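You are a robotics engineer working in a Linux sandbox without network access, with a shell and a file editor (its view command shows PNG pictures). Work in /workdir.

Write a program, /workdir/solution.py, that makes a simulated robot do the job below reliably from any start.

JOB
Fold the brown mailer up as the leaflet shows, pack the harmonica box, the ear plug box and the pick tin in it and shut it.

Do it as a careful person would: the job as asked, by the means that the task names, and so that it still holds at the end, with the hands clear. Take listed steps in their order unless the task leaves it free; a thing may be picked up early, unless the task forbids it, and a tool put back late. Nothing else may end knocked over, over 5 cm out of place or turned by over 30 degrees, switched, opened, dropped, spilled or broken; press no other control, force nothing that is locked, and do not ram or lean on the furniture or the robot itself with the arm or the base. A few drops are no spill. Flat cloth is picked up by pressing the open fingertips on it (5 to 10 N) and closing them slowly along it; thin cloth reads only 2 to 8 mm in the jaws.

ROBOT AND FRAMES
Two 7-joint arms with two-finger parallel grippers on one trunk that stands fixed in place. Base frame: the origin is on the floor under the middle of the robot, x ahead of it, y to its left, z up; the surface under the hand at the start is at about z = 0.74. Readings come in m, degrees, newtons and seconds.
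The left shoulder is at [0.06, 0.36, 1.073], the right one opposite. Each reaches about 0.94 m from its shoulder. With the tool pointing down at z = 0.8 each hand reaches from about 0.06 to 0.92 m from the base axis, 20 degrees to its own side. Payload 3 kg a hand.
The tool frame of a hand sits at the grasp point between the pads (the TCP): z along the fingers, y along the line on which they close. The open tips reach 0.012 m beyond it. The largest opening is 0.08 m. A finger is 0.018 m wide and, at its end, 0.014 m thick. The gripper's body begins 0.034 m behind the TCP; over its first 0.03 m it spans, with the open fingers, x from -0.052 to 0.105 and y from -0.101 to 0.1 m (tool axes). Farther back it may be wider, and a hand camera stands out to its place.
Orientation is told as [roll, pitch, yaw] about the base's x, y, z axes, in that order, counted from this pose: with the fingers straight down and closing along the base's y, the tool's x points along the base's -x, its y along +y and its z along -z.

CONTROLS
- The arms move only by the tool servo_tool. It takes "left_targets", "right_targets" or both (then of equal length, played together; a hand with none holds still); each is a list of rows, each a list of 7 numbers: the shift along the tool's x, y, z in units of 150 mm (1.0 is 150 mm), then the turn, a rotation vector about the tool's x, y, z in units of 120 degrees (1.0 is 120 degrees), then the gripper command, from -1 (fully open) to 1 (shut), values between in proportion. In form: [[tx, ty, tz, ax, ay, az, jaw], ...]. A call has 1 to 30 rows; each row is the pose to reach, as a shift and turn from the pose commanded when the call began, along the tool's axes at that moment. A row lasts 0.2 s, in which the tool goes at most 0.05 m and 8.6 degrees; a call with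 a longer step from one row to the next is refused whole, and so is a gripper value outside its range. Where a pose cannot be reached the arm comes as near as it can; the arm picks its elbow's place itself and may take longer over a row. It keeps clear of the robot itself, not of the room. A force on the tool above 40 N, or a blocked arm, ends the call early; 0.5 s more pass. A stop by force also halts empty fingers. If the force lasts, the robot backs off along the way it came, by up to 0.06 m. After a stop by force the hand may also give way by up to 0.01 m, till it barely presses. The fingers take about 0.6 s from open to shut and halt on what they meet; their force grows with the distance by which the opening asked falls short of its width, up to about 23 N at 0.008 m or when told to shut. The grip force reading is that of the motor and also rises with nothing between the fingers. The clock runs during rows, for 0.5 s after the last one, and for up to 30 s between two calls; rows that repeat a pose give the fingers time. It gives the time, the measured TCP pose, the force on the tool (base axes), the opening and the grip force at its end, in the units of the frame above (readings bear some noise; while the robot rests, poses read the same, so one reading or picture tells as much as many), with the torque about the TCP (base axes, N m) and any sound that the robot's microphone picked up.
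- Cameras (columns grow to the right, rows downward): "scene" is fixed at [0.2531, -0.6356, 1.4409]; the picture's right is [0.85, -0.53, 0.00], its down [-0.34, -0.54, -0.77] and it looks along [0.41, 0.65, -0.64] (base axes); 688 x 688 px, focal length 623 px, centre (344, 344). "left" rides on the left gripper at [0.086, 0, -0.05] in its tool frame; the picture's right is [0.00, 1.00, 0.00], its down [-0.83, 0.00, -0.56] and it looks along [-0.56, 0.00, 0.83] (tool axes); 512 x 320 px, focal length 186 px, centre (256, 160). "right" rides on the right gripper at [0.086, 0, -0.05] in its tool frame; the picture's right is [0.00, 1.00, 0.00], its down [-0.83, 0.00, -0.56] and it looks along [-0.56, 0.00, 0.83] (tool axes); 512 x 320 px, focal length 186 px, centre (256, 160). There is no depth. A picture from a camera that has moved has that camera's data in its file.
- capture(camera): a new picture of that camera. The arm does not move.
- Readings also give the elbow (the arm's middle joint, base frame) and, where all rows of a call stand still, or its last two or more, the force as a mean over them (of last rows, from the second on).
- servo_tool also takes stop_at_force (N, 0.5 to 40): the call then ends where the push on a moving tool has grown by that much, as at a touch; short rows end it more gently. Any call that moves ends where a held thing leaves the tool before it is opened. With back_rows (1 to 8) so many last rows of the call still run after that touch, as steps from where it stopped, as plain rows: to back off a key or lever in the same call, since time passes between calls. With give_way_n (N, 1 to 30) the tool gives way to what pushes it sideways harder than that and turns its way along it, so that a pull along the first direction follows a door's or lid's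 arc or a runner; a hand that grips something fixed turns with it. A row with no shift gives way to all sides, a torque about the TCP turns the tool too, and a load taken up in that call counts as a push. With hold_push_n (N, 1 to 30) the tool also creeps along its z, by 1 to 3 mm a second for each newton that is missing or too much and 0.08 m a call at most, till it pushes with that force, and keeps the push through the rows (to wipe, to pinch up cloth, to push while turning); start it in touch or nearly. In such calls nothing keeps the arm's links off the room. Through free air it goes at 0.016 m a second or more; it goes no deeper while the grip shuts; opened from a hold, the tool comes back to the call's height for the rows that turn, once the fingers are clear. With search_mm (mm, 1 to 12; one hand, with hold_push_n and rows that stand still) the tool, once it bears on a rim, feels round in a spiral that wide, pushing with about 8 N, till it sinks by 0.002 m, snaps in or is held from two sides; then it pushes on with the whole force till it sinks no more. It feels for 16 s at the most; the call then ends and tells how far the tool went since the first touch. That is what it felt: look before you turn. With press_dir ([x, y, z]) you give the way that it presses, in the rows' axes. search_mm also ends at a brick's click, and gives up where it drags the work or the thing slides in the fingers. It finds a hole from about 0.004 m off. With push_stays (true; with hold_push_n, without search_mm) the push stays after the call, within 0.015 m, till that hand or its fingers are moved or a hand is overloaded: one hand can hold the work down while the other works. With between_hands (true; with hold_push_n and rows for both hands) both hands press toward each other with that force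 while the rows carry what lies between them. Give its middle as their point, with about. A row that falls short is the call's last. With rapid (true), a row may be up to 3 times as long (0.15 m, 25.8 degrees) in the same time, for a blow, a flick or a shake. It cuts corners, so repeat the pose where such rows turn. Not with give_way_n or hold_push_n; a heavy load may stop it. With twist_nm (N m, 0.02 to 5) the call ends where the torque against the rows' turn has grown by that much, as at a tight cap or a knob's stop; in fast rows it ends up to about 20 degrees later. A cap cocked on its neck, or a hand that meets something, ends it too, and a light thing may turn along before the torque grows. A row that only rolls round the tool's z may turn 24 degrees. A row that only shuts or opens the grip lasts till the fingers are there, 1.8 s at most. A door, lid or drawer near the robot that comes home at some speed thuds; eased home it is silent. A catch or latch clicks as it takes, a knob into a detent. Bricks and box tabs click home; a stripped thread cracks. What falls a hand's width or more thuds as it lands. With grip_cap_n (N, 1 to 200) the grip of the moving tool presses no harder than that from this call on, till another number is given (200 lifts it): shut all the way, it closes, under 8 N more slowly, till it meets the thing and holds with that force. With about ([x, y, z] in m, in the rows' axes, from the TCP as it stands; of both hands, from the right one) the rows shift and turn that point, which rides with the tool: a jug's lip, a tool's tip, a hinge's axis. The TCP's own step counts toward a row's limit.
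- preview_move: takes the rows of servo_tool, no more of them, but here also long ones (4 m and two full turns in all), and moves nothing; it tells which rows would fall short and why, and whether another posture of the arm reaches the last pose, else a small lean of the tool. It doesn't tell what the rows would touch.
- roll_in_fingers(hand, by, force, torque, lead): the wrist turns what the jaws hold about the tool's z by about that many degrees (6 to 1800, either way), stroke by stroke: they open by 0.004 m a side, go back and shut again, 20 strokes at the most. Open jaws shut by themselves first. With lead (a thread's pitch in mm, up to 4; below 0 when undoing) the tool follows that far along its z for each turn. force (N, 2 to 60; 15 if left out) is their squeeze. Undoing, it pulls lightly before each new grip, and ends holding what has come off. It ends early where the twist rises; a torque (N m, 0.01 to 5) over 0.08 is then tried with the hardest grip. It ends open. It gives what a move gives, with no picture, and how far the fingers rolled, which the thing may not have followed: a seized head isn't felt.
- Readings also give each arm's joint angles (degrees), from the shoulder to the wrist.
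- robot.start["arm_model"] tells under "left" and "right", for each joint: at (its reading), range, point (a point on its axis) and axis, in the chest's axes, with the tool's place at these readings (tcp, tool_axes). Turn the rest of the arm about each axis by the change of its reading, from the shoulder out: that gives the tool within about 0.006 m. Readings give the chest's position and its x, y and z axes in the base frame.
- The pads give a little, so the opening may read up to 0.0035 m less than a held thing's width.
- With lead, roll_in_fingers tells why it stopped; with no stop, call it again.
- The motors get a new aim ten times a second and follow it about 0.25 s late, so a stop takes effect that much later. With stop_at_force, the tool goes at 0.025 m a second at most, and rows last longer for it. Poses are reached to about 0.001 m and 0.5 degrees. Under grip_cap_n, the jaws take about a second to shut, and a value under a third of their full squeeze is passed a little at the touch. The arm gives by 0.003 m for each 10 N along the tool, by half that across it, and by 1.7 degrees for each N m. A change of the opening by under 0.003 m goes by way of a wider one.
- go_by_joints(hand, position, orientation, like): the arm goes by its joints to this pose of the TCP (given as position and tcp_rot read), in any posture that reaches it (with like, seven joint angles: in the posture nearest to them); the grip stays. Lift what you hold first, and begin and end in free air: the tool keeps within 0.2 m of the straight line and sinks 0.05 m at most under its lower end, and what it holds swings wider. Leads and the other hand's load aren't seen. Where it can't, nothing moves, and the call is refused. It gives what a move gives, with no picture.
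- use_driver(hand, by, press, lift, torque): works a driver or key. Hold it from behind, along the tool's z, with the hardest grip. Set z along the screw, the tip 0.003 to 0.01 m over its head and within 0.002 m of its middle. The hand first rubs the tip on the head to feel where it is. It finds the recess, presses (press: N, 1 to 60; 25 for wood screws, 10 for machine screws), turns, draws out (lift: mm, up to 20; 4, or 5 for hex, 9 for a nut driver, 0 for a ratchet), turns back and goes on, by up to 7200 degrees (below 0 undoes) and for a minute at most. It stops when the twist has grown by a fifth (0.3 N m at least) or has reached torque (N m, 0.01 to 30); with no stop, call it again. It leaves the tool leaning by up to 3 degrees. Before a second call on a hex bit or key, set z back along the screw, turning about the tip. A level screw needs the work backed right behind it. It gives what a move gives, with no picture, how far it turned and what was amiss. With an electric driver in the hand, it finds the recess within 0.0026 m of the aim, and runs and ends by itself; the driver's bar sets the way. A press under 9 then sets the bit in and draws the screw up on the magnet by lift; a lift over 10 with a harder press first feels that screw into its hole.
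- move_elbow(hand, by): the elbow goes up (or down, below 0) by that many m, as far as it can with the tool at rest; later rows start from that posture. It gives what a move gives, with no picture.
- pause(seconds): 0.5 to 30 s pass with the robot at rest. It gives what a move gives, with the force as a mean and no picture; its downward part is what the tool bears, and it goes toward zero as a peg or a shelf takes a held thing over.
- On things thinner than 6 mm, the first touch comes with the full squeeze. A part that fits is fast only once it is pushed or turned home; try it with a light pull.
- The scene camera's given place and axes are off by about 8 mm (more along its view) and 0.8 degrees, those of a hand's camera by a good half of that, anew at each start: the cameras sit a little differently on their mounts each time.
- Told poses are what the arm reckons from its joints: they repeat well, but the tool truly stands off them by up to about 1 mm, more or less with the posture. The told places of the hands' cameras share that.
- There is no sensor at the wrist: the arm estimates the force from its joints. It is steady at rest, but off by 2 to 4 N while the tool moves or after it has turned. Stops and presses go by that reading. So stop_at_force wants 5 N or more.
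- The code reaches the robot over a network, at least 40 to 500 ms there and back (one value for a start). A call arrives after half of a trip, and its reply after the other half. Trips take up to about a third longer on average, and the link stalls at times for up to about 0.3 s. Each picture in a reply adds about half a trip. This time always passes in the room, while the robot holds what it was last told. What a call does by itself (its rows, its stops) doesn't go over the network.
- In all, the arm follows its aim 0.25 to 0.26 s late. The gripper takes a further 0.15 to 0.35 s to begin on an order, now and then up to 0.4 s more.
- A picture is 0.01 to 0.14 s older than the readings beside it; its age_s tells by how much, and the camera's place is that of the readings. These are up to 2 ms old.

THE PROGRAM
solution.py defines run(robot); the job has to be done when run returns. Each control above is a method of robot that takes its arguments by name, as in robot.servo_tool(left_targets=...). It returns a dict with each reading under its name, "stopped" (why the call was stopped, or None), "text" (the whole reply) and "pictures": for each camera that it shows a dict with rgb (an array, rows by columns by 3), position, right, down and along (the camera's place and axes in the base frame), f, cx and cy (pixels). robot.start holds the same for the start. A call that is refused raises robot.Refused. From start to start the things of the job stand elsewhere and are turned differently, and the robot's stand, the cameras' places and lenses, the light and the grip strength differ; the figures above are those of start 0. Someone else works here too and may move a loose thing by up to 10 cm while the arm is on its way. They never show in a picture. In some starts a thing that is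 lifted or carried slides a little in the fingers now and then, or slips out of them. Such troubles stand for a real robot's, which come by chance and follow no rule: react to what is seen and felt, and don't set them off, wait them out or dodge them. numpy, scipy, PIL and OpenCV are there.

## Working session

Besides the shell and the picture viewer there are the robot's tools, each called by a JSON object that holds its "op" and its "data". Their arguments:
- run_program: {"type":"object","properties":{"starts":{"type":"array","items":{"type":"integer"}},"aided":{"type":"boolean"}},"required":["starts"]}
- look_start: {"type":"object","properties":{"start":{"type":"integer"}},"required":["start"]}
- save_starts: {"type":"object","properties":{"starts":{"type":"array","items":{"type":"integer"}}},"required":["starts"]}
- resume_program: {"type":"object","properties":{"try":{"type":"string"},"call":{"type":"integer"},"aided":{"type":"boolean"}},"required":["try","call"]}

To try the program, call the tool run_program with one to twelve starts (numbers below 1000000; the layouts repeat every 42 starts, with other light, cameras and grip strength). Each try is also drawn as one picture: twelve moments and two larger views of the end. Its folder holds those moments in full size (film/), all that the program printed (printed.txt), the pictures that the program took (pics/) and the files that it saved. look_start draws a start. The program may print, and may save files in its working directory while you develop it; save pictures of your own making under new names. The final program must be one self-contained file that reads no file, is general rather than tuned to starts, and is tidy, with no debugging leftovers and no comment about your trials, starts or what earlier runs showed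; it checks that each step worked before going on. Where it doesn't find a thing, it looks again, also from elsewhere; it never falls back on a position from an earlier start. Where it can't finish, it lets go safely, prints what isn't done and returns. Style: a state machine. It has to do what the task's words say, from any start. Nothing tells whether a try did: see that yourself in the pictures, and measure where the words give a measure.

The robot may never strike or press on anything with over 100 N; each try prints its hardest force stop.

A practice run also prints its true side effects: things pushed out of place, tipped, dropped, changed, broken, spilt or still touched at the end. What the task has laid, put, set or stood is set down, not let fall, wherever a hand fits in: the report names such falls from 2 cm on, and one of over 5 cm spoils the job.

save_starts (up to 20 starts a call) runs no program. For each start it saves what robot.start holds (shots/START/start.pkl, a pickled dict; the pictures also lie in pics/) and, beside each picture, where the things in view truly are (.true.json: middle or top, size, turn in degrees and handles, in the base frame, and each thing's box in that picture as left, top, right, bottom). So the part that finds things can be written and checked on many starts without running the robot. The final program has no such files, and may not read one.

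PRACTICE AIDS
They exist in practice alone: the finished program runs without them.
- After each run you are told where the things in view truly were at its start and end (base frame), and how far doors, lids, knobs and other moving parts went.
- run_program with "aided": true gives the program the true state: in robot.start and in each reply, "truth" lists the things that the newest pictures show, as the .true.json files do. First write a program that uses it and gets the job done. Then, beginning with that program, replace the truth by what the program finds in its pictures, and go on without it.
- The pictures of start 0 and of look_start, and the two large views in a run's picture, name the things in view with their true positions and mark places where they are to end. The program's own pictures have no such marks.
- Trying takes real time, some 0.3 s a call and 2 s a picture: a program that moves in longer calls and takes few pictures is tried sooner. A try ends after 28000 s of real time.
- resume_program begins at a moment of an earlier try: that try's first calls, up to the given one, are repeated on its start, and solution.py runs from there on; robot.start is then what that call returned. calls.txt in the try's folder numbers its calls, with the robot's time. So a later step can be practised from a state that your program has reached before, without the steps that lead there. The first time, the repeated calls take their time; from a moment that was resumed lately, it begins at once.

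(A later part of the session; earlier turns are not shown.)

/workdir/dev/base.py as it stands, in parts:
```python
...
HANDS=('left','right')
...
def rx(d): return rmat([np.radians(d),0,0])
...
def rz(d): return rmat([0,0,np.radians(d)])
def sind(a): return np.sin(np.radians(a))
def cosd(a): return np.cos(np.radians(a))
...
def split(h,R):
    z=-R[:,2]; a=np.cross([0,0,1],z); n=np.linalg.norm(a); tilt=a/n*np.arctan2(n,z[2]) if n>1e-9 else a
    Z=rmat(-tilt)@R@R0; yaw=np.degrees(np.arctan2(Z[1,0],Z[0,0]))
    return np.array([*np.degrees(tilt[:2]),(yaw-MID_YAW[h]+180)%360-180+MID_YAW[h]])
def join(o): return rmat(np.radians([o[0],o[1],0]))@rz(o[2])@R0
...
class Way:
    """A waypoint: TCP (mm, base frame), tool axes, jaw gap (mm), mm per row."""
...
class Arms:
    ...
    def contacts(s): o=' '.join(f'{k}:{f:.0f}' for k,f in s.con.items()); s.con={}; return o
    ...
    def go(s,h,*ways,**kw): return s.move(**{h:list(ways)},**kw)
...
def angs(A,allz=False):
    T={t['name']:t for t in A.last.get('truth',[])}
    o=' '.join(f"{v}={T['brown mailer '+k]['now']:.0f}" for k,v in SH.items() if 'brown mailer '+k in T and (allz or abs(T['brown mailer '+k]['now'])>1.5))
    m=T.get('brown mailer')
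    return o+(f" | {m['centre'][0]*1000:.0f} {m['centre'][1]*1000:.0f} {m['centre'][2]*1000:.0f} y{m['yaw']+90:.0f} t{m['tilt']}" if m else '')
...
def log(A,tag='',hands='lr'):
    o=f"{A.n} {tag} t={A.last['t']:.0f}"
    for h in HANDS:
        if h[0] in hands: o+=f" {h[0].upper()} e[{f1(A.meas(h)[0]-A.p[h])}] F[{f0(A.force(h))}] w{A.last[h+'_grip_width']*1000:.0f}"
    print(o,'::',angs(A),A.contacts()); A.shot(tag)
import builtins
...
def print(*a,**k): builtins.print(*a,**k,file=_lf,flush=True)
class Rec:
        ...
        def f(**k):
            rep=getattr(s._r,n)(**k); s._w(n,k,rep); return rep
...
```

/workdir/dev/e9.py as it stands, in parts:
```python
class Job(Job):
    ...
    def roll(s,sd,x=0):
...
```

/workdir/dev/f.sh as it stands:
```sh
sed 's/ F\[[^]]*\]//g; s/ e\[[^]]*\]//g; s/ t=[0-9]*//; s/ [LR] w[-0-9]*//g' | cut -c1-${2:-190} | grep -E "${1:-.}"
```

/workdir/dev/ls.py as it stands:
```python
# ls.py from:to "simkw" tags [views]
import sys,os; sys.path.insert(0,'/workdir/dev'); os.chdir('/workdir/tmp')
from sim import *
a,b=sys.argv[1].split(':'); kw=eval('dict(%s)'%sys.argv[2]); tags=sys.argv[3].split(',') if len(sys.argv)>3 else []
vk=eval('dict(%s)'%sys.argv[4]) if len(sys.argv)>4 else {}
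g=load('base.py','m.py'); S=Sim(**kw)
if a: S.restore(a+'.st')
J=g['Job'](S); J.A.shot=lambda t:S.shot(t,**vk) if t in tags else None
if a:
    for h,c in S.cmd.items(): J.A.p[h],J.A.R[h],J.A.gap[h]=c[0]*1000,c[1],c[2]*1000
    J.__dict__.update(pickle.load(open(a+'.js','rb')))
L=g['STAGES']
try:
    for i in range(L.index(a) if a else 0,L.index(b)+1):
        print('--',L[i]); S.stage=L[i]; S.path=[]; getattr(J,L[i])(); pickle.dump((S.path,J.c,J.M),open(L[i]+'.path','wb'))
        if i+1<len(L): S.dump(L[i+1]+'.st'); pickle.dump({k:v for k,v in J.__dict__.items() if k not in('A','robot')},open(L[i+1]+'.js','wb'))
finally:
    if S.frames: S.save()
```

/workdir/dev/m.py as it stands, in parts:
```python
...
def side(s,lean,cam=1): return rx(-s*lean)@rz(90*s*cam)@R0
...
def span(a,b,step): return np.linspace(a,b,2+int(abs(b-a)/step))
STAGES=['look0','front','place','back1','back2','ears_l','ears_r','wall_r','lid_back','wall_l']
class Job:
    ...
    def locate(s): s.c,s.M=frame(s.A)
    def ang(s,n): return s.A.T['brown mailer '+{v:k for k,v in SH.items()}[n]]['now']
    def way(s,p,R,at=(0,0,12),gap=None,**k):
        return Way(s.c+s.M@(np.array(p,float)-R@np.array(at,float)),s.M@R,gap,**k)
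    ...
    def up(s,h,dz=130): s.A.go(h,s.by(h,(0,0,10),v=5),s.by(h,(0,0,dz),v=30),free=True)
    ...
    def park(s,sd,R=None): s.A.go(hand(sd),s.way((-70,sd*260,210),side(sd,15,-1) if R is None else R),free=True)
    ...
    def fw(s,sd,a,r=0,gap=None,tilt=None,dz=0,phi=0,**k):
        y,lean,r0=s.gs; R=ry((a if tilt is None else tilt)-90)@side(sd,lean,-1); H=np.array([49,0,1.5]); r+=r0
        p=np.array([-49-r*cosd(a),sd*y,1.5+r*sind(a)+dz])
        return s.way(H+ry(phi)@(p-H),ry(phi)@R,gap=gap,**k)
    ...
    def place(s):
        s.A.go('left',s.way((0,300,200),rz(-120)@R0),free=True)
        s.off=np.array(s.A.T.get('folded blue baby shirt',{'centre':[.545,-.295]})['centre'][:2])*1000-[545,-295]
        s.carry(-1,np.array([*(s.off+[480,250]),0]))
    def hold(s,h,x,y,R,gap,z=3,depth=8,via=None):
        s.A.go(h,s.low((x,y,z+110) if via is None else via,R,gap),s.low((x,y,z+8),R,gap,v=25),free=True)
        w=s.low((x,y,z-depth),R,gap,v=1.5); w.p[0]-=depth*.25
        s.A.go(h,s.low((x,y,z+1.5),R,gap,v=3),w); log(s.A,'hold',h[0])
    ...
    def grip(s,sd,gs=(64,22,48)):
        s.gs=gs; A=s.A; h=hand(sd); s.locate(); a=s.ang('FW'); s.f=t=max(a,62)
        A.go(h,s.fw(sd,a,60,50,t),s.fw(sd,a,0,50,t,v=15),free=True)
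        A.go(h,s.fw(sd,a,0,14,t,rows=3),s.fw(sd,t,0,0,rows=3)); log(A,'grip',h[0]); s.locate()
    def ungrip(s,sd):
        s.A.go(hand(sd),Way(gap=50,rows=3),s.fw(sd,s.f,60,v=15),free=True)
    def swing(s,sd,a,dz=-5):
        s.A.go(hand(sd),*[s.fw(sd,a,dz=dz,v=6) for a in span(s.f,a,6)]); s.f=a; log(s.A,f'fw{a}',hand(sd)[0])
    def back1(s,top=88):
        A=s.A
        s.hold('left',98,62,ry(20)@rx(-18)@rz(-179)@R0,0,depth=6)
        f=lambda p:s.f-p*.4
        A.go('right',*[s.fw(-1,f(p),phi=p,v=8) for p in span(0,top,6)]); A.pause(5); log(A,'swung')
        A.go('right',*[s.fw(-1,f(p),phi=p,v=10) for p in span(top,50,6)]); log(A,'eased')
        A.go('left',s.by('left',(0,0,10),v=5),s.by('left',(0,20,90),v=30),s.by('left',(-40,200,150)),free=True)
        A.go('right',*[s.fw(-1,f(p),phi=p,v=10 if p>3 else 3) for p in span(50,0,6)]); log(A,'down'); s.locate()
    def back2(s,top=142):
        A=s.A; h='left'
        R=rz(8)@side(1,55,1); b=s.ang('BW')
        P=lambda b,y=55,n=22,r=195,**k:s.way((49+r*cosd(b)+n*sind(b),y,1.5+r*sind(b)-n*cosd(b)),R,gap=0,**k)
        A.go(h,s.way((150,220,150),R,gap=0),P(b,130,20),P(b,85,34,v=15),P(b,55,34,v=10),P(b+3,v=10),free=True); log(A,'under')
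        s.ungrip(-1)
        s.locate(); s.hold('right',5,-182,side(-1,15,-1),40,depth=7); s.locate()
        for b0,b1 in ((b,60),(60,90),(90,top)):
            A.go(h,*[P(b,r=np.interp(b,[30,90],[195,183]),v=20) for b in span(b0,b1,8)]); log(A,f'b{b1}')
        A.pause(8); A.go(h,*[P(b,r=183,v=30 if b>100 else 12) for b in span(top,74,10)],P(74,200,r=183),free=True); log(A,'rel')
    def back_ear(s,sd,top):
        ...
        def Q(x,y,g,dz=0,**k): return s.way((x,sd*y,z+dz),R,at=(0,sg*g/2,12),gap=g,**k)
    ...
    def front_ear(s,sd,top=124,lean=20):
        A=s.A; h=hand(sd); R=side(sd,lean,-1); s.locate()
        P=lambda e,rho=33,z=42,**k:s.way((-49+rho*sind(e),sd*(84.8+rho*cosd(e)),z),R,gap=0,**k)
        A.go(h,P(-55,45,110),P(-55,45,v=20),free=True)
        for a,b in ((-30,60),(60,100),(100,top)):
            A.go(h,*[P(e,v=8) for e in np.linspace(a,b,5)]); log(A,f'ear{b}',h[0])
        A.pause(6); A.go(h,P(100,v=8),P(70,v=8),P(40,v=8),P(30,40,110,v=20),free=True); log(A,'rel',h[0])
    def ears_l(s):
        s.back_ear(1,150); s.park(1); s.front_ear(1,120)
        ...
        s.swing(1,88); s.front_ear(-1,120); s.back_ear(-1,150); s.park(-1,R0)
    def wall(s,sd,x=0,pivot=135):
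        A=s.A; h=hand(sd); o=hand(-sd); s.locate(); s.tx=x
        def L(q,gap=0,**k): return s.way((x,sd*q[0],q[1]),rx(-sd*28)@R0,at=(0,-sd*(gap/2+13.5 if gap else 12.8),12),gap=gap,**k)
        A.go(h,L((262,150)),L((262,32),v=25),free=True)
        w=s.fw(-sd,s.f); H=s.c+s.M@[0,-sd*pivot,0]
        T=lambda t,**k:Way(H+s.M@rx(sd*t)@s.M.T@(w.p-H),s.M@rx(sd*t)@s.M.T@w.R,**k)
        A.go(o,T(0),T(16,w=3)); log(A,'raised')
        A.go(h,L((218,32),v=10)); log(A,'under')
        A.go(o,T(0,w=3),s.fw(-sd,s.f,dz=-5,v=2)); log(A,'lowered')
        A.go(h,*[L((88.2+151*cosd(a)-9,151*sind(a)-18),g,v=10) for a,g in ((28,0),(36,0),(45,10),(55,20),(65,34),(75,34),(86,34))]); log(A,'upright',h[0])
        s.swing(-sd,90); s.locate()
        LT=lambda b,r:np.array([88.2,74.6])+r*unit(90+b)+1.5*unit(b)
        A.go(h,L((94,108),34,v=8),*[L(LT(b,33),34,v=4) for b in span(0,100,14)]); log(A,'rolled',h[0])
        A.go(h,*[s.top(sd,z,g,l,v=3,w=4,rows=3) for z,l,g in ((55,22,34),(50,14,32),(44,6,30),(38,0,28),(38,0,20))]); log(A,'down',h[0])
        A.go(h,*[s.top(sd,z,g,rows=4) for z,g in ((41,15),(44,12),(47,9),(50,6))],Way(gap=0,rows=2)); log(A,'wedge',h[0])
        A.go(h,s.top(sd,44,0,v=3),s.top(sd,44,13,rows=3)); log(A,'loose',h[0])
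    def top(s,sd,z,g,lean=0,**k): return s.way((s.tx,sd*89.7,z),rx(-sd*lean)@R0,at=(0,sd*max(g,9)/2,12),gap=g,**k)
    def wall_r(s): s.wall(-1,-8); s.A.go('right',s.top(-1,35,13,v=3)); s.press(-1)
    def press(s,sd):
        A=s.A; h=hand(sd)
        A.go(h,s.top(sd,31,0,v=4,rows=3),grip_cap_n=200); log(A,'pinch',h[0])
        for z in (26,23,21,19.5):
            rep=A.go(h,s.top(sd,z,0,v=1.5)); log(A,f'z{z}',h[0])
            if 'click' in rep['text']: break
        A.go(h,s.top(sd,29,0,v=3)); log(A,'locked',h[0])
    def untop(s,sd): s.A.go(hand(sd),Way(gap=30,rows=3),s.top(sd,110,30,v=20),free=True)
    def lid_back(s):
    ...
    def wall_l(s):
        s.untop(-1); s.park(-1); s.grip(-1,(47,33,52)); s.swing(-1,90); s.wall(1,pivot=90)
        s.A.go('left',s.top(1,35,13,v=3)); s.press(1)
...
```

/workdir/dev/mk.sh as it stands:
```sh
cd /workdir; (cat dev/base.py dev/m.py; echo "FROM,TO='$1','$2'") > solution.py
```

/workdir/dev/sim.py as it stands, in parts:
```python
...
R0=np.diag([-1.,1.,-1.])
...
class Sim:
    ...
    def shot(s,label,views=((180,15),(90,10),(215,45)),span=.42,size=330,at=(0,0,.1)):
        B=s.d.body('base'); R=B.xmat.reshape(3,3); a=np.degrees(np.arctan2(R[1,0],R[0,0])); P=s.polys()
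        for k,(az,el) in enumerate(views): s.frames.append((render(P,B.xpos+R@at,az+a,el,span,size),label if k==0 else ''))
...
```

```bash
cd /workdir; python3 - <<'E'
s=open('dev/m.py').read()
a=s.index("    def ears_l(s):"); b=s.index("    def wall(s,sd")
s=s[:a]+"""    def swap(s,sd,gs=(52,26,52)):
        old=s.gs; f=s.f; s.park(sd); s.grip(sd,gs); s.gs,s.f,g=old,f,s.f; s.ungrip(-sd); s.gs,s.f=gs,g
    def ears_l(s):
        s.up('right',110); s.grip(-1); s.swing(-1,87); s.back_ear(1,150); s.park(1); s.front_ear(1,120)
    def ears_r(s):
        s.swap(1); s.swing(1,87); s.front_ear(-1,120); s.back_ear(-1,150); s.park(-1,R0)
"""+s[b:]
s=s.replace("s.hold('right',5,-182,side(-1,15,-1),40,depth=7)","s.hold('right',0,-150,side(-1,22,-1),60,depth=8)")
s=s.replace("s.park(-1); s.grip(-1,(47,33,52)); s.swing(-1,90); s.wall(1,pivot=90)","s.swap(-1); s.swing(-1,87); s.park(1,R0); s.wall(1,-8,pivot=90)")
s=s.replace("'wall_r','lid_back','wall_l'","'wall_r','wall_l'").replace("s.off+[480,250]","s.off+[490,280]")
open('dev/m.py','w').write(s)
E
time python3 dev/ls.py place:wall_l "start=29" | sh dev/f.sh . 200 | tail -n +8
```

```text
-- back2
12 under :: FW=82 BW=43 | 490 282 742 y-0 t1 TF~l.rootp:1
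15 hold :: FW=82 BW=42 RT=2 | 489 282 741 y-0 t0 right~J6LOW:2 TF~l.rootp:0
16 b60 :: FW=81 BW=61 LID=2 RT=2 | 489 282 742 y-0 t1 TF~l.rootp:1
17 b90 :: FW=81 BW=85 LID=6 RT=2 | 489 282 744 y-0 t2 TF~l.rootp:1
18 b142 :: FW=81 BW=135 LID=8 TF=2 RT=2 RW=-7 | 488 282 741 y-0 t0 TF~l.rootp:1 TF~l.tipp:1 RW~r.blk:5
20 rel :: FW=79 BW=130 LID=3 RT=2 | 488 282 741 y-0 t0 TF~l.tipp:1 RW~r.blk:1
-- ears_l
RESYNC right 1.8 -5.6 7.5 4 -8 20 RW~r.blk:1 RW~r.body:25 RW~r.tipm:1 LID~r.tipm:1 LBE~base:160 RBE~base:160 LBE~LO:27 RBE~RO:28 right~J6LOW:4 RW~r.tipp:1
23 grip :: FW=83 BW=155 LID=-97 LBE=-20 RBE=-19 RW=-30 | 409 321 741 y-38 t0 right~J6LOW:3 LBE~base:158 RBE~base:158 RW~r.body:52 LBE~LO:21 RBE~RO:23 RW~r.rootm:38
24 fw87 :: FW=80 BW=169 LID=-94 LBE=-90 RBE=-71 RW=-4 | 386 369 743 y-35 t1 LBE~base:175 RBE~base:236 RW~r.body:70 RW~r.rootm:37 LBE~LO:5 RBE~RO:8 RBE~RW:30
27 behind :: FW=80 BW=169 LID=-94 TF=-3 LBE=-90 RBE=-71 RW=-4 | 386 370 743 y-35 t1 LBE~base:160 RBE~base:151 RBE~RW:16 RW~r.body:58 RBE~r.tipm:8 TF~r.blk:6 RW~r.tipp:8
29 e30 :: FW=91 BW=169 LID=-93 LFE=34 LBE=-90 RBE=-72 LO=-3 RO=2 RW=-5 | 397 363 744 y-43 t2 LBE~base:161 RBE~base:151 TF~r.blk:8 RBE~RW:30 RW~r.body:73 LFE~l.tipm:6 RFE~r.rootp:2 LI~l.blk:2 LFE~LO:5 
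30 e60 :: FW=98 BW=169 LID=-92 LFE=39 LBE=-90 RBE=-72 LO=-4 RO=2 LW=-5 RW=-5 | 397 362 744 y-44 t2 LBE~base:157 RBE~base:147 RBE~RW:20 RW~r.body:45 RBE~r.tipm:8 LFE~LW:25 LBE~LW:7
31 e90 :: FW=96 BW=168 LID=-93 TF=-18 LFE=37 LBE=-90 RFE=-12 RBE=-66 RO=2 RW=13 | 361 382 743 y-18 t1 LBE~base:152 RBE~base:157 LFE~LW:29 LBE~LW:5 RBE~RW:18 RW~r.body:61 RBE~r.tipm:9 TF~r.blk:10 RFE~r
NOTE 32 ['stopped in row 3 (right hand): force; commanded pose']
NOTE 33 ['stopped in row 1 (right hand): force; commanded pose']
34 e120 :: FW=92 BW=166 LID=-94 TF=-13 LFE=34 LBE=-90 RBE=-71 LO=-3 RO=2 LW=7 RW=22 | 345 383 744 y-7 t2 LBE~base:106 RBE~base:153 LFE~LW:27 RFE~r.rootp:9 TF~r.blk:7 RW~r.body:62 RBE~r.tipm:5 FW~r.roo
35 e150 :: FW=94 BW=165 LID=-93 TF=-13 LFE=38 LBE=-90 RBE=-72 LO=-4 RO=2 LW=2 RW=22 | 347 377 744 y-8 t2 LBE~base:59 RBE~base:123 TF~r.blk:4 RW~r.body:31 RBE~r.tipm:7 LI~l.blk:0 LFE~LW:3
37 rel :: FW=80 BW=169 LID=-76 TF=-79 LFE=17 LBE=-90 RBE=-90 LO=-2 RO=3 RW=-6 | 412 356 746 y-44 t3 LBE~base:206 RBE~base:184 TF~r.blk:12 RW~r.body:33 RBE~r.tipm:4 LI~l.blk:2 LFE~LW:6 FW~r.rootp:1 RFE
RESYNC left 1.3 2.0 1.5 3 3 4 LBE~base:140 RBE~base:140 RFE~RO:2 TF~r.blk:9 RW~r.body:26 LW~l.body:7
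40 ear60 :: FW=96 BW=170 LID=-78 TF=-76 LFE=33 LBE=-90 RBE=-90 LW=-13 RW=-14 | 413 340 742 y-52 t0 LBE~base:166 RBE~base:166 TF~r.blk:6 LW~l.body:8 RW~r.body:29 LFE~l.rootp:1 LBE~LW:6 LFE~l.tipp:5 RFE
41 ear100 :: FW=98 BW=169 LID=-78 TF=-76 LFE=33 LBE=-90 RFE=-2 RBE=-90 LO=-2 LW=-11 RW=-16 | 411 334 742 y-54 t0 LBE~base:163 RBE~base:162 LFE~LO:8 TF~r.blk:5 LW~l.body:14 RW~r.body:28 RFE~r.rootp:1 L
42 ear120 :: FW=98 BW=170 LID=-78 TF=-76 LFE=33 LBE=-90 RFE=-2 RBE=-90 LW=-11 RW=-17 | 410 331 742 y-55 t0 LBE~base:170 RBE~base:170 LFE~LW:2 LFE~LO:11 RFE~r.rootp:2 TF~r.blk:5 LW~l.body:16 RW~r.body:
RESYNC left -1.5 -2.9 -2.0 -0 0 0 LBE~base:181 RBE~base:179 FW~l.tipp:4 LFE~LO:20 TF~r.blk:6 LW~l.body:15 RW~r.body:41 RFE~r.rootp:2 RBE~RW:11 LFE~l.rootp:0
44 rel :: FW=83 BW=168 LID=-77 TF=-74 LFE=20 LBE=-90 RBE=-90 LW=-2 RW=-18 | 413 333 741 y-56 t0 
-- ears_r
NOTE 46 ['stopped in row 8 (left hand): force; commanded pose']
NOTE 47 ['stopped in row 9 (left hand): force; commanded pose']
NOTE 48 ['stopped in row 8 (left hand): force; commanded pose']
NOTE 49 ['stopped in row 9 (left hand): force; commanded pose']
BLOCKED LBE~base:266 RBE~base:271 TF~r.blk:6 RW~r.body:25 RBE~RW:22
real	0m21.993s
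user	0m21.993s
sys	0m0.079s
```

```bash
cd /workdir; sed -i "s/s.hold('right',0,-150,side(-1,22,-1),60,depth=8)/s.hold('right',0,-182,side(-1,20,-1),56,depth=9)/" dev/m.py; cat > dev/g.sh <<'E'
# g.sh from:to "simkw" regex nlines [tags] [views]
cd /workdir; python3 dev/ls.py "$1" "$2" "${5:-none}" "${6:-}" 2>&1 | sed -E 's/ [A-Za-z]+~[lr]\.tip[pm]:[0-9]\b//g; s/ [LR][OTI]=-?[0-4]\b//g' | sh dev/f.sh "${3:-.}" 170 | head -${4:-30}
E
sh dev/g.sh back2:wall_l "start=29" . 22
```

```text
-- back2
2 under :: FW=82 BW=43 | 490 282 742 y-0 t1 TF~l.rootp:1
5 hold :: FW=75 BW=42 | 489 282 741 y-0 t0 right~J6LOW:2 TF~l.rootp:1
6 b60 :: FW=75 BW=61 LID=2 | 489 281 743 y-0 t1 TF~l.rootp:1
7 b90 :: FW=75 BW=84 LID=6 | 488 281 746 y0 t3 TF~l.rootp:1
8 b142 :: FW=75 BW=134 LID=7 | 485 282 741 y1 t0 TF~l.rootp:2
10 rel :: FW=75 BW=68 | 483 282 742 y2 t0 TF~l.rootp:1
-- ears_l
13 grip :: FW=74 BW=64 | 483 282 741 y2 t0 right~J6LOW:11
14 fw87 :: FW=87 BW=63 | 483 282 741 y2 t0 right~J6LOW:11
17 behind :: FW=87 BW=62 | 483 283 741 y2 t0 
18 e30 :: FW=87 BW=91 LBE=31 | 482 282 741 y3 t0 RW~r.body:0
19 e60 :: FW=87 BW=90 LBE=64 | 483 282 741 y2 t0 RW~r.body:1 LID~r.body:1
20 e90 :: FW=87 BW=70 LFE=2 LBE=89 | 486 280 741 y0 t0 RW~r.body:0 LFE~l.body:5
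21 e120 :: FW=87 BW=61 LFE=16 LBE=100 | 483 278 741 y3 t0 LFE~l.body:14
22 e150 :: FW=88 BW=47 LFE=39 LBE=118 LW=3 | 482 277 742 y3 t1 LFE~l.body:14 LW~l.body:3
24 rel :: FW=87 BW=63 LFE=19 LBE=70 | 482 279 741 y2 t0 LFE~l.body:13 LW~l.body:3
27 ear60 :: FW=87 BW=63 LFE=81 LBE=70 | 483 280 741 y2 t0 LFE~l.rootp:0
28 ear100 :: FW=87 BW=64 LFE=125 LBE=70 | 482 280 741 y2 t0
29 ear120 :: FW=87 BW=64 LFE=146 LBE=70 | 482 281 741 y2 t0
31 rel :: FW=87 BW=64 LFE=86 LBE=70 | 482 281 741 y2 t0
-- ears_r
```

```bash
cd /workdir; python3 - <<'E'
s=open('dev/m.py').read()
s=s.replace("s.back_ear(1,150); s.park(1); s.front_ear(1,120)","s.front_ear(1,120); s.back_ear(1,150)")
s=s.replace("    def wall_r(s): s.wall(-1,-8); s.A.go('right',s.top(-1,35,13,v=3)); s.press(-1)\n","""    def wall_r(s): s.wall(-1,-8)
    def lock_r(s):
        A=s.A; h='left'; s.ungrip(1); log(A,'fwfree'); s.locate(); b=s.ang('BW'); R=side(1,55,1)
        P=lambda b,y=55,n=22,r=183,**k:s.way((49+r*cosd(b)+n*sind(b),y,1.5+r*sind(b)-n*cosd(b)),R,gap=0,**k)
        s.park(1); A.go(h,s.way((-30,260,200),side(1,15,1)),P(b,200,35),P(b,n=35,v=15),free=True)
        for b0,b1 in ((b,80),(80,90),(90,97)): A.go(h,*[P(b,v=10) for b in span(b0,b1,8)]); log(A,f'pushed{b1}')
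        A.go('right',s.top(-1,35,13,v=3)); s.press(-1)
        A.go(h,P(80,v=15),P(80,200),free=True); log(A,'rel'); s.locate()
""")
s=s.replace("s.untop(-1); s.swap(-1); s.swing(-1,87);","s.untop(-1); s.park(-1); s.grip(-1,(52,26,52)); s.swing(-1,87);")
s=s.replace("'wall_r','wall_l'","'wall_r','lock_r','wall_l'")
open('dev/m.py','w').write(s)
E
sh dev/g.sh ears_l:wall_l "start=29" . 75 | cut -c1-150
```

```text
-- ears_l
3 grip :: FW=74 BW=64 | 483 282 742 y2 t0 right~J6LOW:11
4 fw87 :: FW=87 BW=63 | 483 282 741 y2 t0 right~J6LOW:11
6 ear60 :: FW=87 BW=62 LFE=80 | 483 282 741 y2 t0 LFE~l.rootp:3
7 ear100 :: FW=87 BW=62 LFE=124 | 483 283 741 y2 t0
8 ear120 :: FW=87 BW=63 LFE=145 | 483 283 741 y2 t0
10 rel :: FW=87 BW=64 LFE=85 | 483 283 741 y2 t0
12 behind :: FW=87 BW=64 LFE=85 | 483 283 741 y2 t0 
13 e30 :: FW=87 BW=91 LFE=85 LBE=31 | 482 283 741 y3 t0 RW~r.body:1 LID~r.body:1
14 e60 :: FW=87 BW=89 LFE=85 LBE=64 | 483 282 741 y2 t0 RW~r.body:1
15 e90 :: FW=87 BW=70 LFE=85 LBE=92 | 484 281 741 y2 t0 RW~r.body:0
16 e120 :: FW=87 BW=70 LFE=85 LBE=121 | 483 282 741 y2 t0
17 e150 :: FW=87 BW=56 LFE=85 LBE=139 | 483 282 741 y2 t0
19 rel :: FW=87 BW=61 LFE=85 LBE=82 | 483 282 741 y2 t0
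-- ears_r
22 grip :: FW=87 BW=61 LFE=85 LBE=82 | 482 282 741 y2 t0 
24 fw87 :: FW=87 BW=61 LFE=85 LBE=82 | 482 282 741 y2 t0 
26 ear60 :: FW=87 BW=61 LFE=85 LBE=82 RFE=80 | 483 282 741 y3 t0 RFE~r.rootm:3
27 ear100 :: FW=87 BW=61 LFE=85 LBE=82 RFE=124 | 483 282 741 y3 t0
28 ear120 :: FW=87 BW=61 LFE=85 LBE=82 RFE=145 | 483 281 741 y2 t0
30 rel :: FW=87 BW=62 LFE=85 LBE=82 RFE=86 | 483 281 741 y2 t0
32 behind :: FW=87 BW=62 LFE=85 LBE=82 RFE=86 | 483 281 741 y2 t0 right~UNREACH:2
33 e30 :: FW=87 BW=91 LFE=85 LBE=82 RFE=86 RBE=31 | 482 282 741 y2 t0 LW~l.body:1
34 e60 :: FW=87 BW=89 LFE=85 LBE=82 RFE=86 RBE=64 | 483 282 741 y2 t0 LW~l.body:1 LID~l.body:0
35 e90 :: FW=87 BW=71 LFE=85 LBE=81 RFE=85 RBE=91 | 484 284 741 y3 t0 
36 e120 :: FW=87 BW=71 LFE=85 LBE=81 RFE=85 RBE=119 | 484 284 741 y3 t0
37 e150 :: FW=87 BW=57 LFE=85 LBE=81 RFE=85 RBE=138 | 484 284 741 y3 t0
39 rel :: FW=87 BW=61 LFE=85 LBE=81 RFE=85 RBE=81 | 483 283 741 y3 t0
-- wall_r
42 raised :: FW=81 BW=63 LFE=85 LBE=81 RFE=85 RBE=81 LO=9 | 482 290 771 y1 t14 right~J6LOW:5
43 under :: FW=79 BW=61 LFE=85 LBE=81 RFE=85 RBE=80 LO=7 | 482 293 766 y1 t12 right~J6LOW:5 RI~r.rootp:2
44 lowered :: FW=87 BW=64 LFE=85 LBE=81 RFE=85 RBE=80 RO=9 RT=10 RI=10 | 482 285 741 y3 t0 RI~r.rootp:3
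45 upright :: FW=87 BW=63 LFE=85 LBE=81 RFE=89 RBE=87 RO=85 RT=6 RI=6 | 483 284 741 y3 t0 right~J6LOW:4 RI~r.rootp:11
46 fw90 :: FW=90 BW=63 LFE=85 LBE=81 RFE=89 RBE=87 RO=85 RT=6 RI=6 | 483 283 741 y3 t0
47 rolled :: FW=90 BW=63 LFE=85 LBE=81 RFE=90 RBE=90 RO=90 RT=108 RI=12 | 483 283 741 y3 t0 RFE~RO:3 RFE~RT:5
48 down :: FW=90 BW=63 LFE=85 LBE=81 RFE=90 RBE=90 RO=90 RT=108 RI=54 | 483 283 741 y3 t0 RFE~RO:4 RFE~RT:8 NEAR-blk/body:-5
49 wedge :: FW=90 BW=64 LFE=85 LBE=81 RFE=89 RBE=89 RO=89 RT=96 RI=85 | 483 280 747 y3 t3 RFE~RT:5 RI~base:13 RFE~RI:9 RBE~RI:7 NEAR-blk/body:-10
50 loose :: FW=90 BW=64 LFE=85 LBE=81 RFE=89 RBE=89 RO=90 RT=94 RI=86 | 483 281 743 y2 t1 RI~base:12 RFE~RI:9 RBE~RI:7 NEAR-blk/body:-13
-- lock_r
51 fwfree :: FW=90 BW=64 LFE=85 LBE=81 RFE=89 RBE=89 RO=90 RT=94 RI=86 | 483 284 741 y2 t0 RI~base:2 NEAR-blk/body:-13
55 pushed80 :: FW=89 BW=74 LID=5 LFE=85 LBE=81 RFE=89 RBE=89 RO=89 RT=92 RI=83 | 481 284 744 y3 t2 TF~l.rootp:1
56 pushed90 :: FW=85 BW=75 LID=13 TF=3 LFE=85 LBE=81 RFE=89 RBE=89 RO=89 RT=92 RI=85 | 476 287 747 y7 t3 TF~l.rootp:1 RBE~RT:4
57 pushed97 :: FW=85 BW=75 LID=16 TF=3 LFE=85 LBE=81 RFE=89 RBE=89 RO=90 RT=92 RI=89 | 468 288 749 y12 t4 TF~l.rootp:1 RBE~RT:7
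59 pinch :: FW=85 BW=75 LID=25 LFE=85 LBE=81 RFE=89 RBE=89 RO=89 RT=91 RI=89 | 479 285 743 y5 t2 TF~l.rootp:2 RBE~RT:7 RFE~RI:4 RBE~RI:4 TF~r.l7:1
60 z26 :: FW=85 BW=75 LID=28 TF=-3 LFE=85 LBE=81 RFE=89 RBE=89 RO=89 RT=92 RI=89 | 479 285 741 y5 t0 RFE~RI:6 TF~l.rootp:2 TF~r.l7:2 RBE~RT:8 RBE~RI:1
NOTE 61 ['heard: click']
61 z23 :: FW=86 BW=75 LID=28 TF=-3 LFE=85 LBE=81 RFE=89 RBE=89 RO=89 RT=93 RI=88 | 479 285 741 y5 t0 RFE~RI:6 TF~r.l7:1 RBE~RT:15 RBE~RI:10
62 locked :: FW=86 BW=75 LID=29 TF=-3 LFE=85 LBE=81 RFE=89 RBE=89 RO=89 RT=93 RI=88 | 479 284 742 y4 t0 RFE~RI:6 TF~r.l7:2 RBE~RT:15 RBE~RI:6 TF~l.roo
63 rel :: FW=86 BW=75 LID=11 LFE=85 LBE=81 RFE=89 RBE=89 RO=90 RT=93 RI=88 | 481 284 741 y2 t0 RFE~RI:5 TF~l.rootp:1 TF~r.l7:2 RBE~RT:11 RBE~RI:5
-- wall_l
67 grip :: FW=86 BW=75 LID=11 LFE=85 LBE=81 RFE=89 RBE=89 RO=90 RT=91 RI=88 | 481 284 741 y2 t0 RFE~RI:3 RBE~RT:6 RBE~RI:3 RT~r.body:8 right~J6LOW:3
68 fw87 :: FW=87 BW=75 LID=11 LFE=85 LBE=81 RFE=89 RBE=89 RO=90 RT=91 RI=88 | 481 284 741 y2 t0 right~J6LOW:3 RBE~RT:2
71 raised :: FW=86 BW=75 LID=12 LFE=85 LBE=81 RFE=89 RBE=89 RO=90 RT=91 RI=88 | 481 279 763 y2 t14 RBE~RT:2 right~J6LOW:19
72 under :: FW=86 BW=74 LID=12 LFE=85 LBE=81 RFE=89 RBE=89 RO=90 RT=91 RI=88 | 481 277 761 y2 t12 RBE~RT:2 LI~l.rootm:4
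73 lowered :: FW=87 BW=72 LID=12 LFE=85 LBE=81 RFE=89 RBE=89 LO=10 LT=9 LI=10 RO=90 RT=92 RI=87 | 481 281 741 y2 t0 right~J6LOW:16 LI~l.rootm:2
74 upright :: FW=87 BW=68 LID=11 LFE=89 LBE=87 RFE=89 RBE=89 LO=85 LT=5 LI=5 RO=90 RT=92 RI=87 | 481 283 741 y2 t0 LI~l.rootm:13
75 fw90 :: FW=90 BW=68 LID=12 LFE=89 LBE=87 RFE=89 RBE=89 LO=85 LT=5 LI=5 RO=90 RT=92 RI=87 | 481 283 741 y2 t0
76 rolled :: FW=90 BW=68 LID=11 LFE=90 LBE=90 RFE=89 RBE=89 LO=90 LT=107 LI=13 RO=90 RT=92 RI=87 | 481 283 741 y2 t0 LFE~LO:3 LFE~LT:4 LBE~LT:2
77 down :: FW=90 BW=68 LID=12 LFE=90 LBE=90 RFE=89 RBE=89 LO=90 LT=106 LI=56 RO=90 RT=92 RI=87 | 481 283 741 y2 t0 LFE~LO:4 LFE~LT:5 LBE~LO:2 LBE~LT:3
78 wedge :: FW=90 BW=68 LID=12 LFE=89 LBE=89 RFE=89 RBE=89 LO=89 LT=95 LI=86 RO=90 RT=92 RI=86 | 481 286 747 y2 t3 LFE~LO:2 LFE~LT:3 LI~base:9 LFE~LI:
79 loose :: FW=90 BW=68 LID=12 LFE=90 LBE=90 RFE=89 RBE=89 LO=90 LT=94 LI=86 RO=90 RT=92 RI=86 | 481 285 743 y2 t1 LI~base:9 LFE~LI:9 LBE~LI:6 NEAR-bo
81 pinch :: FW=90 BW=68 LID=11 LFE=89 LBE=89 RFE=89 RBE=89 LO=90 LT=94 LI=86 RO=90 RT=93 RI=86 | 481 283 741 y2 t0 LI~base:11 NEAR-body/blk:-10 LFE~LO
82 z26 :: FW=90 BW=67 LID=11 LFE=89 LBE=89 RFE=89 RBE=89 LO=89 LT=97 LI=84 RO=90 RT=93 RI=85 | 482 283 741 y2 t0 LI~base:16 LFE~LI:5 LBE~LI:4 NEAR-bod
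83 z23 :: FW=90 BW=67 LID=11 LFE=89 LBE=89 RFE=89 RBE=89 LO=89 LT=97 LI=84 RO=90 RT=94 RI=85 | 482 283 741 y2 t0 LI~base:11 LFE~LI:6 LBE~LI:5 LT~l.bod
84 z21 :: FW=90 BW=67 LID=11 LFE=89 LBE=89 RFE=89 RBE=89 LO=89 LT=97 LI=84 RO=90 RT=94 RI=85 | 482 283 741 y2 t0 LI~base:10 LFE~LI:8 LBE~LI:6 LT~l.bod
NOTE 85 ['heard: click']
85 z19.5 :: FW=90 BW=67 LID=11 LFE=89 LBE=89 RFE=89 RBE=89 LO=89 LT=97 LI=84 RO=90 RT=94 RI=85 | 483 283 741 y2 t0 LI~base:10 LFE~LI:8 LBE~LI:6 LT~l.b
86 locked :: FW=90 BW=67 LID=11 LFE=89 LBE=89 RFE=89 RBE=89 LO=89 LT=96 LI=85 RO=90 RT=94 RI=85 | 482 284 741 y2 t0 LI~base:9 LFE~LI:7 LBE~LI:6 LT~l.b
```

```bash
cd /workdir; python3 - <<'E'
s=open('dev/base.py').read()
s=s.replace("    print(o,'::',angs(A),A.contacts()); A.shot(tag)","""    a=angs(A); T=dict(x.split('=') for x in a.split(' |')[0].split()); old=getattr(A,'seen',{})
    ch=' '.join(f'{k}={v}' for k,v in T.items() if abs(int(v)-old.get(k,0))>1.5); old.update({k:int(v) for k,v in T.items() if abs(int(v)-old.get(k,0))>1.5}); A.seen=old
    j=''.join(f" {h[0]}j6={A.last[h+'_joint angles'][5]:.0f}" for h in HANDS if A.last[h+'_joint angles'][5]<8)
    print(o,'::',ch,'|'+a.split('|')[-1] if '|' in a else '',j,A.contacts()); A.shot(tag)""").replace("a=angs(A); T=","a=angs(A,True); T=")
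open('dev/base.py','w').write(s)
E
sh dev/mk.sh look0 wall_l
```

```text
(no output)
```

{"op": "run_program", "data": {"starts": [29], "aided": true}}

```text
start 29: the program ran to its end; ended at 72 s after 21 calls; force stops 0; side effects: mailer front is still touched; mailer back is still touched; picture: runs/052_start29/film.png
truly, at the start (base frame, m): brown mailer middle [0.538, 0.136, 0.741], turned -87.0 degrees; harmonica box middle [0.624, -0.142, 0.751], turned 9.0 degrees; brown mailer inside top [0.542, 0.136, 0.743], turned -87.0 degrees; ear plug box middle [0.431, -0.061, 0.749], turned 89.0 degrees; pick tin middle [0.636, -0.048, 0.748], turned -119.0 degrees; brown mailer left outer wall middle [0.531, 0.261, 0.741], turned to -0.0 degrees (shut 90.0, open 0.0); brown mailer left wall top middle [0.529, 0.301, 0.741], turned to 0.0 degrees (shut 90.0, open 0.0); brown mailer left back ear middle [0.616, 0.247, 0.741], turned to 0.0 degrees (shut 90.0, open 0.0); brown mailer left inner wall middle [0.527, 0.339, 0.741], turned to 0.0 degrees (shut 90.0, open 0.0); folded blue baby shirt middle [0.545, -0.295, 0.77], turned -89.0 degrees; brown mailer left front ear middle [0.448, 0.238, 0.741], turned to -0.0 degrees (shut 90.0, open 0.0); brown mailer back wall middle [0.624, 0.141, 0.741], turned to -0.0 degrees (shut 90.0, open 0.0); brown mailer left lid wing middle [0.7, 0.249, 0.741], turned to 0.0 degrees (shut 90.0, open 0.0); folded grey baby shirt middle [0.553, -0.292, 0.75], turned -91.0 degrees; brown mailer front wall middle [0.453, 0.131, 0.741], turned to -0.0 degrees (shut 90.0, open 0.0); brown mailer lid middle [0.707, 0.145, 0.741], turned to -0.0 degrees (shut 90.0, open 0.0)
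truly, at the end (base frame, m): brown mailer middle [0.532, 0.277, 0.792], turned -88.0 degrees; harmonica box middle [0.624, -0.142, 0.751], turned 9.0 degrees; brown mailer inside top [0.534, 0.277, 0.788], turned -88.0 degrees; pick tin middle [0.636, -0.048, 0.748], turned -119.0 degrees; brown mailer right front ear middle [0.548, 0.171, 0.866], turned to -0.9 degrees (shut 90.0, open 0.0); brown mailer left back ear middle [0.574, 0.385, 0.742], turned to 0.4 degrees (shut 90.0, open 0.0); brown mailer back wall middle [0.579, 0.278, 0.743], turned to 76.7 degrees (shut 90.0, open 0.0); brown mailer front wall middle [0.547, 0.278, 0.866], turned to 54.9 degrees (shut 90.0, open 0.0); brown mailer left lid wing middle [0.658, 0.384, 0.742], turned to 0.8 degrees (shut 90.0, open 0.0); brown mailer left outer wall middle [0.529, 0.402, 0.791], turned to 0.2 degrees (shut 90.0, open 0.0); brown mailer lid middle [0.662, 0.281, 0.742], turned to 1.5 degrees (shut 90.0, open 0.0); brown mailer right outer wall middle [0.535, 0.152, 0.792], turned to 0.0 degrees (shut 90.0, open 0.0); brown mailer left wall top middle [0.528, 0.442, 0.791], turned to -0.0 degrees (shut 90.0, open 0.0); brown mailer left front ear middle [0.543, 0.384, 0.865], turned to -0.9 degrees (shut 90.0, open 0.0); brown mailer right wall top middle [0.536, 0.112, 0.792], turned to -0.0 degrees (shut 90.0, open 0.0); brown mailer right back ear middle [0.58, 0.172, 0.743], turned to 0.1 degrees (shut 90.0, open 0.0)
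truly, parts that move: brown mailer left outer wall turns from 90 (shut) to 0 (open) degrees: -0 at the start, -0 to 0.2 on the way, 0.2 at the end; brown mailer left wall top turns from 90 (shut) to 0 (open) degrees: 0 at the start, 0 to 0 on the way, -0 at the end; brown mailer left back ear turns from 90 (shut) to 0 (open) degrees: 0 at the start, 0 to 0.4 on the way, 0.4 at the end; brown mailer left inner wall turns from 90 (shut) to 0 (open) degrees: 0 at the start, 0 to 0 on the way, -0 at the end; brown mailer left front ear turns from 90 (shut) to 0 (open) degrees: -0 at the start, -14 to -0 on the way, -0.9 at the end; brown mailer back wall turns from 90 (shut) to 0 (open) degrees: -0 at the start, -0 to 76.7 on the way, 76.7 at the end; brown mailer left lid wing turns from 90 (shut) to 0 (open) degrees: 0 at the start, 0 to 0.8 on the way, 0.8 at the end; brown mailer front wall turns from 90 (shut) to 0 (open) degrees: -0 at the start, -0 to 141.9 on the way, 54.9 at the end
```

```bash
cd /workdir; cat > dev/last.sh <<'E'
cd /workdir; for d in $(ls -dv runs/* | tail -${2:-1}); do echo == $d; cat $d/log.txt | sed 's/ F\[[^]]*\]//g; s/ t=[0-9]*//' | sed -E 's/ [LR] e\[-?[01]\.. -?[01]\.. -?[01]\..\] w[0-9]+//g' | cut -c1-${3:-170} | tail -n ${1:-60}; done
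E
sh dev/last.sh 100 1 130
```

```text
== runs/052_start29
-- look0
FW=-0 BW=-0 LID=-0 LFE=-0 LBE=0 RFE=-0 LO=-0 LT=0 LI=0 RO=-0 LW=0 | 538 136 741 y3 t0
-- front
5 hold L e[2.0 -0.1 7.8] w50 ::  | 538 136 741 y3 t0  
7 touch L e[2.5 -0.1 7.8] w50 R e[-2.6 -0.3 0.0] w0 ::  | 539 136 741 y3 t0  
8 lift L e[3.5 -0.1 7.8] w50 R e[-2.0 -0.1 0.1] w0 :: FW=34 | 540 136 741 y3 t0  
10 lift2 L e[3.7 -0.1 7.8] w50 R e[-2.4 -0.6 0.7] w0 :: FW=43 | 540 136 741 y4 t0  
12 over L e[3.8 -0.1 7.8] w50 R e[-0.6 -0.4 2.4] w0 :: FW=142 LFE=-14 RFE=-14 | 540 136 741 y4 t0  
13 rel L e[3.8 -0.1 7.8] w50 :: FW=83 LFE=-1 RFE=-1 | 540 136 741 y4 t0  
15 grip ::  | 540 136 741 y4 t0  
-- place
18 carried ::  | 490 279 741 y0 t0  
-- back1
20 hold L e[1.9 0.2 4.0] w0 ::  | 490 280 742 y0 t0  
NOTE 21 ['right hand OOR: row 30 (row 30: the arm is stretched; short by 0.007 m and 2.0 degrees)']
```

```bash
cd /workdir; python3 - <<'E'
s=open('dev/m.py').read()
a=s.index("    def back1(s"); b=s.index("    def back2(s")
s=s[:a]+"""    def roll(s,o,sd,t,pivot=135,**k):
        w=s.fw(o,s.f); H=s.c+s.M@[0,-sd*pivot,0]; Q=s.M@rx(sd*t)@s.M.T
        return Way(H+Q@(w.p-H),Q@w.R,w=3,**k)
"""+s[b:]
s=s.replace("R=rz(8)@side(1,55,1); b=s.ang('BW')","R=rz(8)@side(1,55,1); b=10")
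s=s.replace("        A.go(h,s.way((150,220,150),R,gap=0),P(b,130,20),P(b,85,34,v=15),P(b,55,34,v=10),P(b+3,v=10),free=True); log(A,'under')\n",
"""        Q=lambda y,z,**k:s.way((250,y,z),R,gap=0,**k)
        A.go(h,s.way((100,260,150),side(1,15,1),gap=0),Q(160,100),Q(130,18,v=20),free=True)
        A.go('right',s.roll(-1,1,0),s.roll(-1,1,16)); log(A,'raised')
        A.go(h,Q(48,18,v=10)); log(A,'under')
        A.go('right',s.roll(-1,1,0)); log(A,'lowered')
""")
s=s.replace("'back1','back2'","'back2'")
open('dev/m.py','w').write(s)
E
sh dev/g.sh place:back2 "start=29" . 30 raised,under,lowered,b60 "views=((0,5),(90,10),(130,35)),span=.6,at=(.1,0,.08)"
```

```text
-- place
2 carried :: FW=82 | 490 280 742 y-0 t0  
-- back2
5 raised :: RT=5 RI=5 RW=2 | 490 273 774 y-0 t13  
6 under :: FW=78 BW=2 LID=2 | 491 266 759 y-1 t6  LW~l.body:3
7 lowered :: FW=83 BW=0 LID=-0 RW=0 | 490 281 743 y-0 t1  LFE~LO:3
10 hold :: FW=74 | 489 281 742 y-0 t0  
11 b60 ::  | 489 281 742 y0 t0  
12 b90 ::  | 489 281 742 y0 t0  
13 b142 ::  | 489 281 742 y0 t0  
15 rel ::  | 489 281 741 y1 t0  
```

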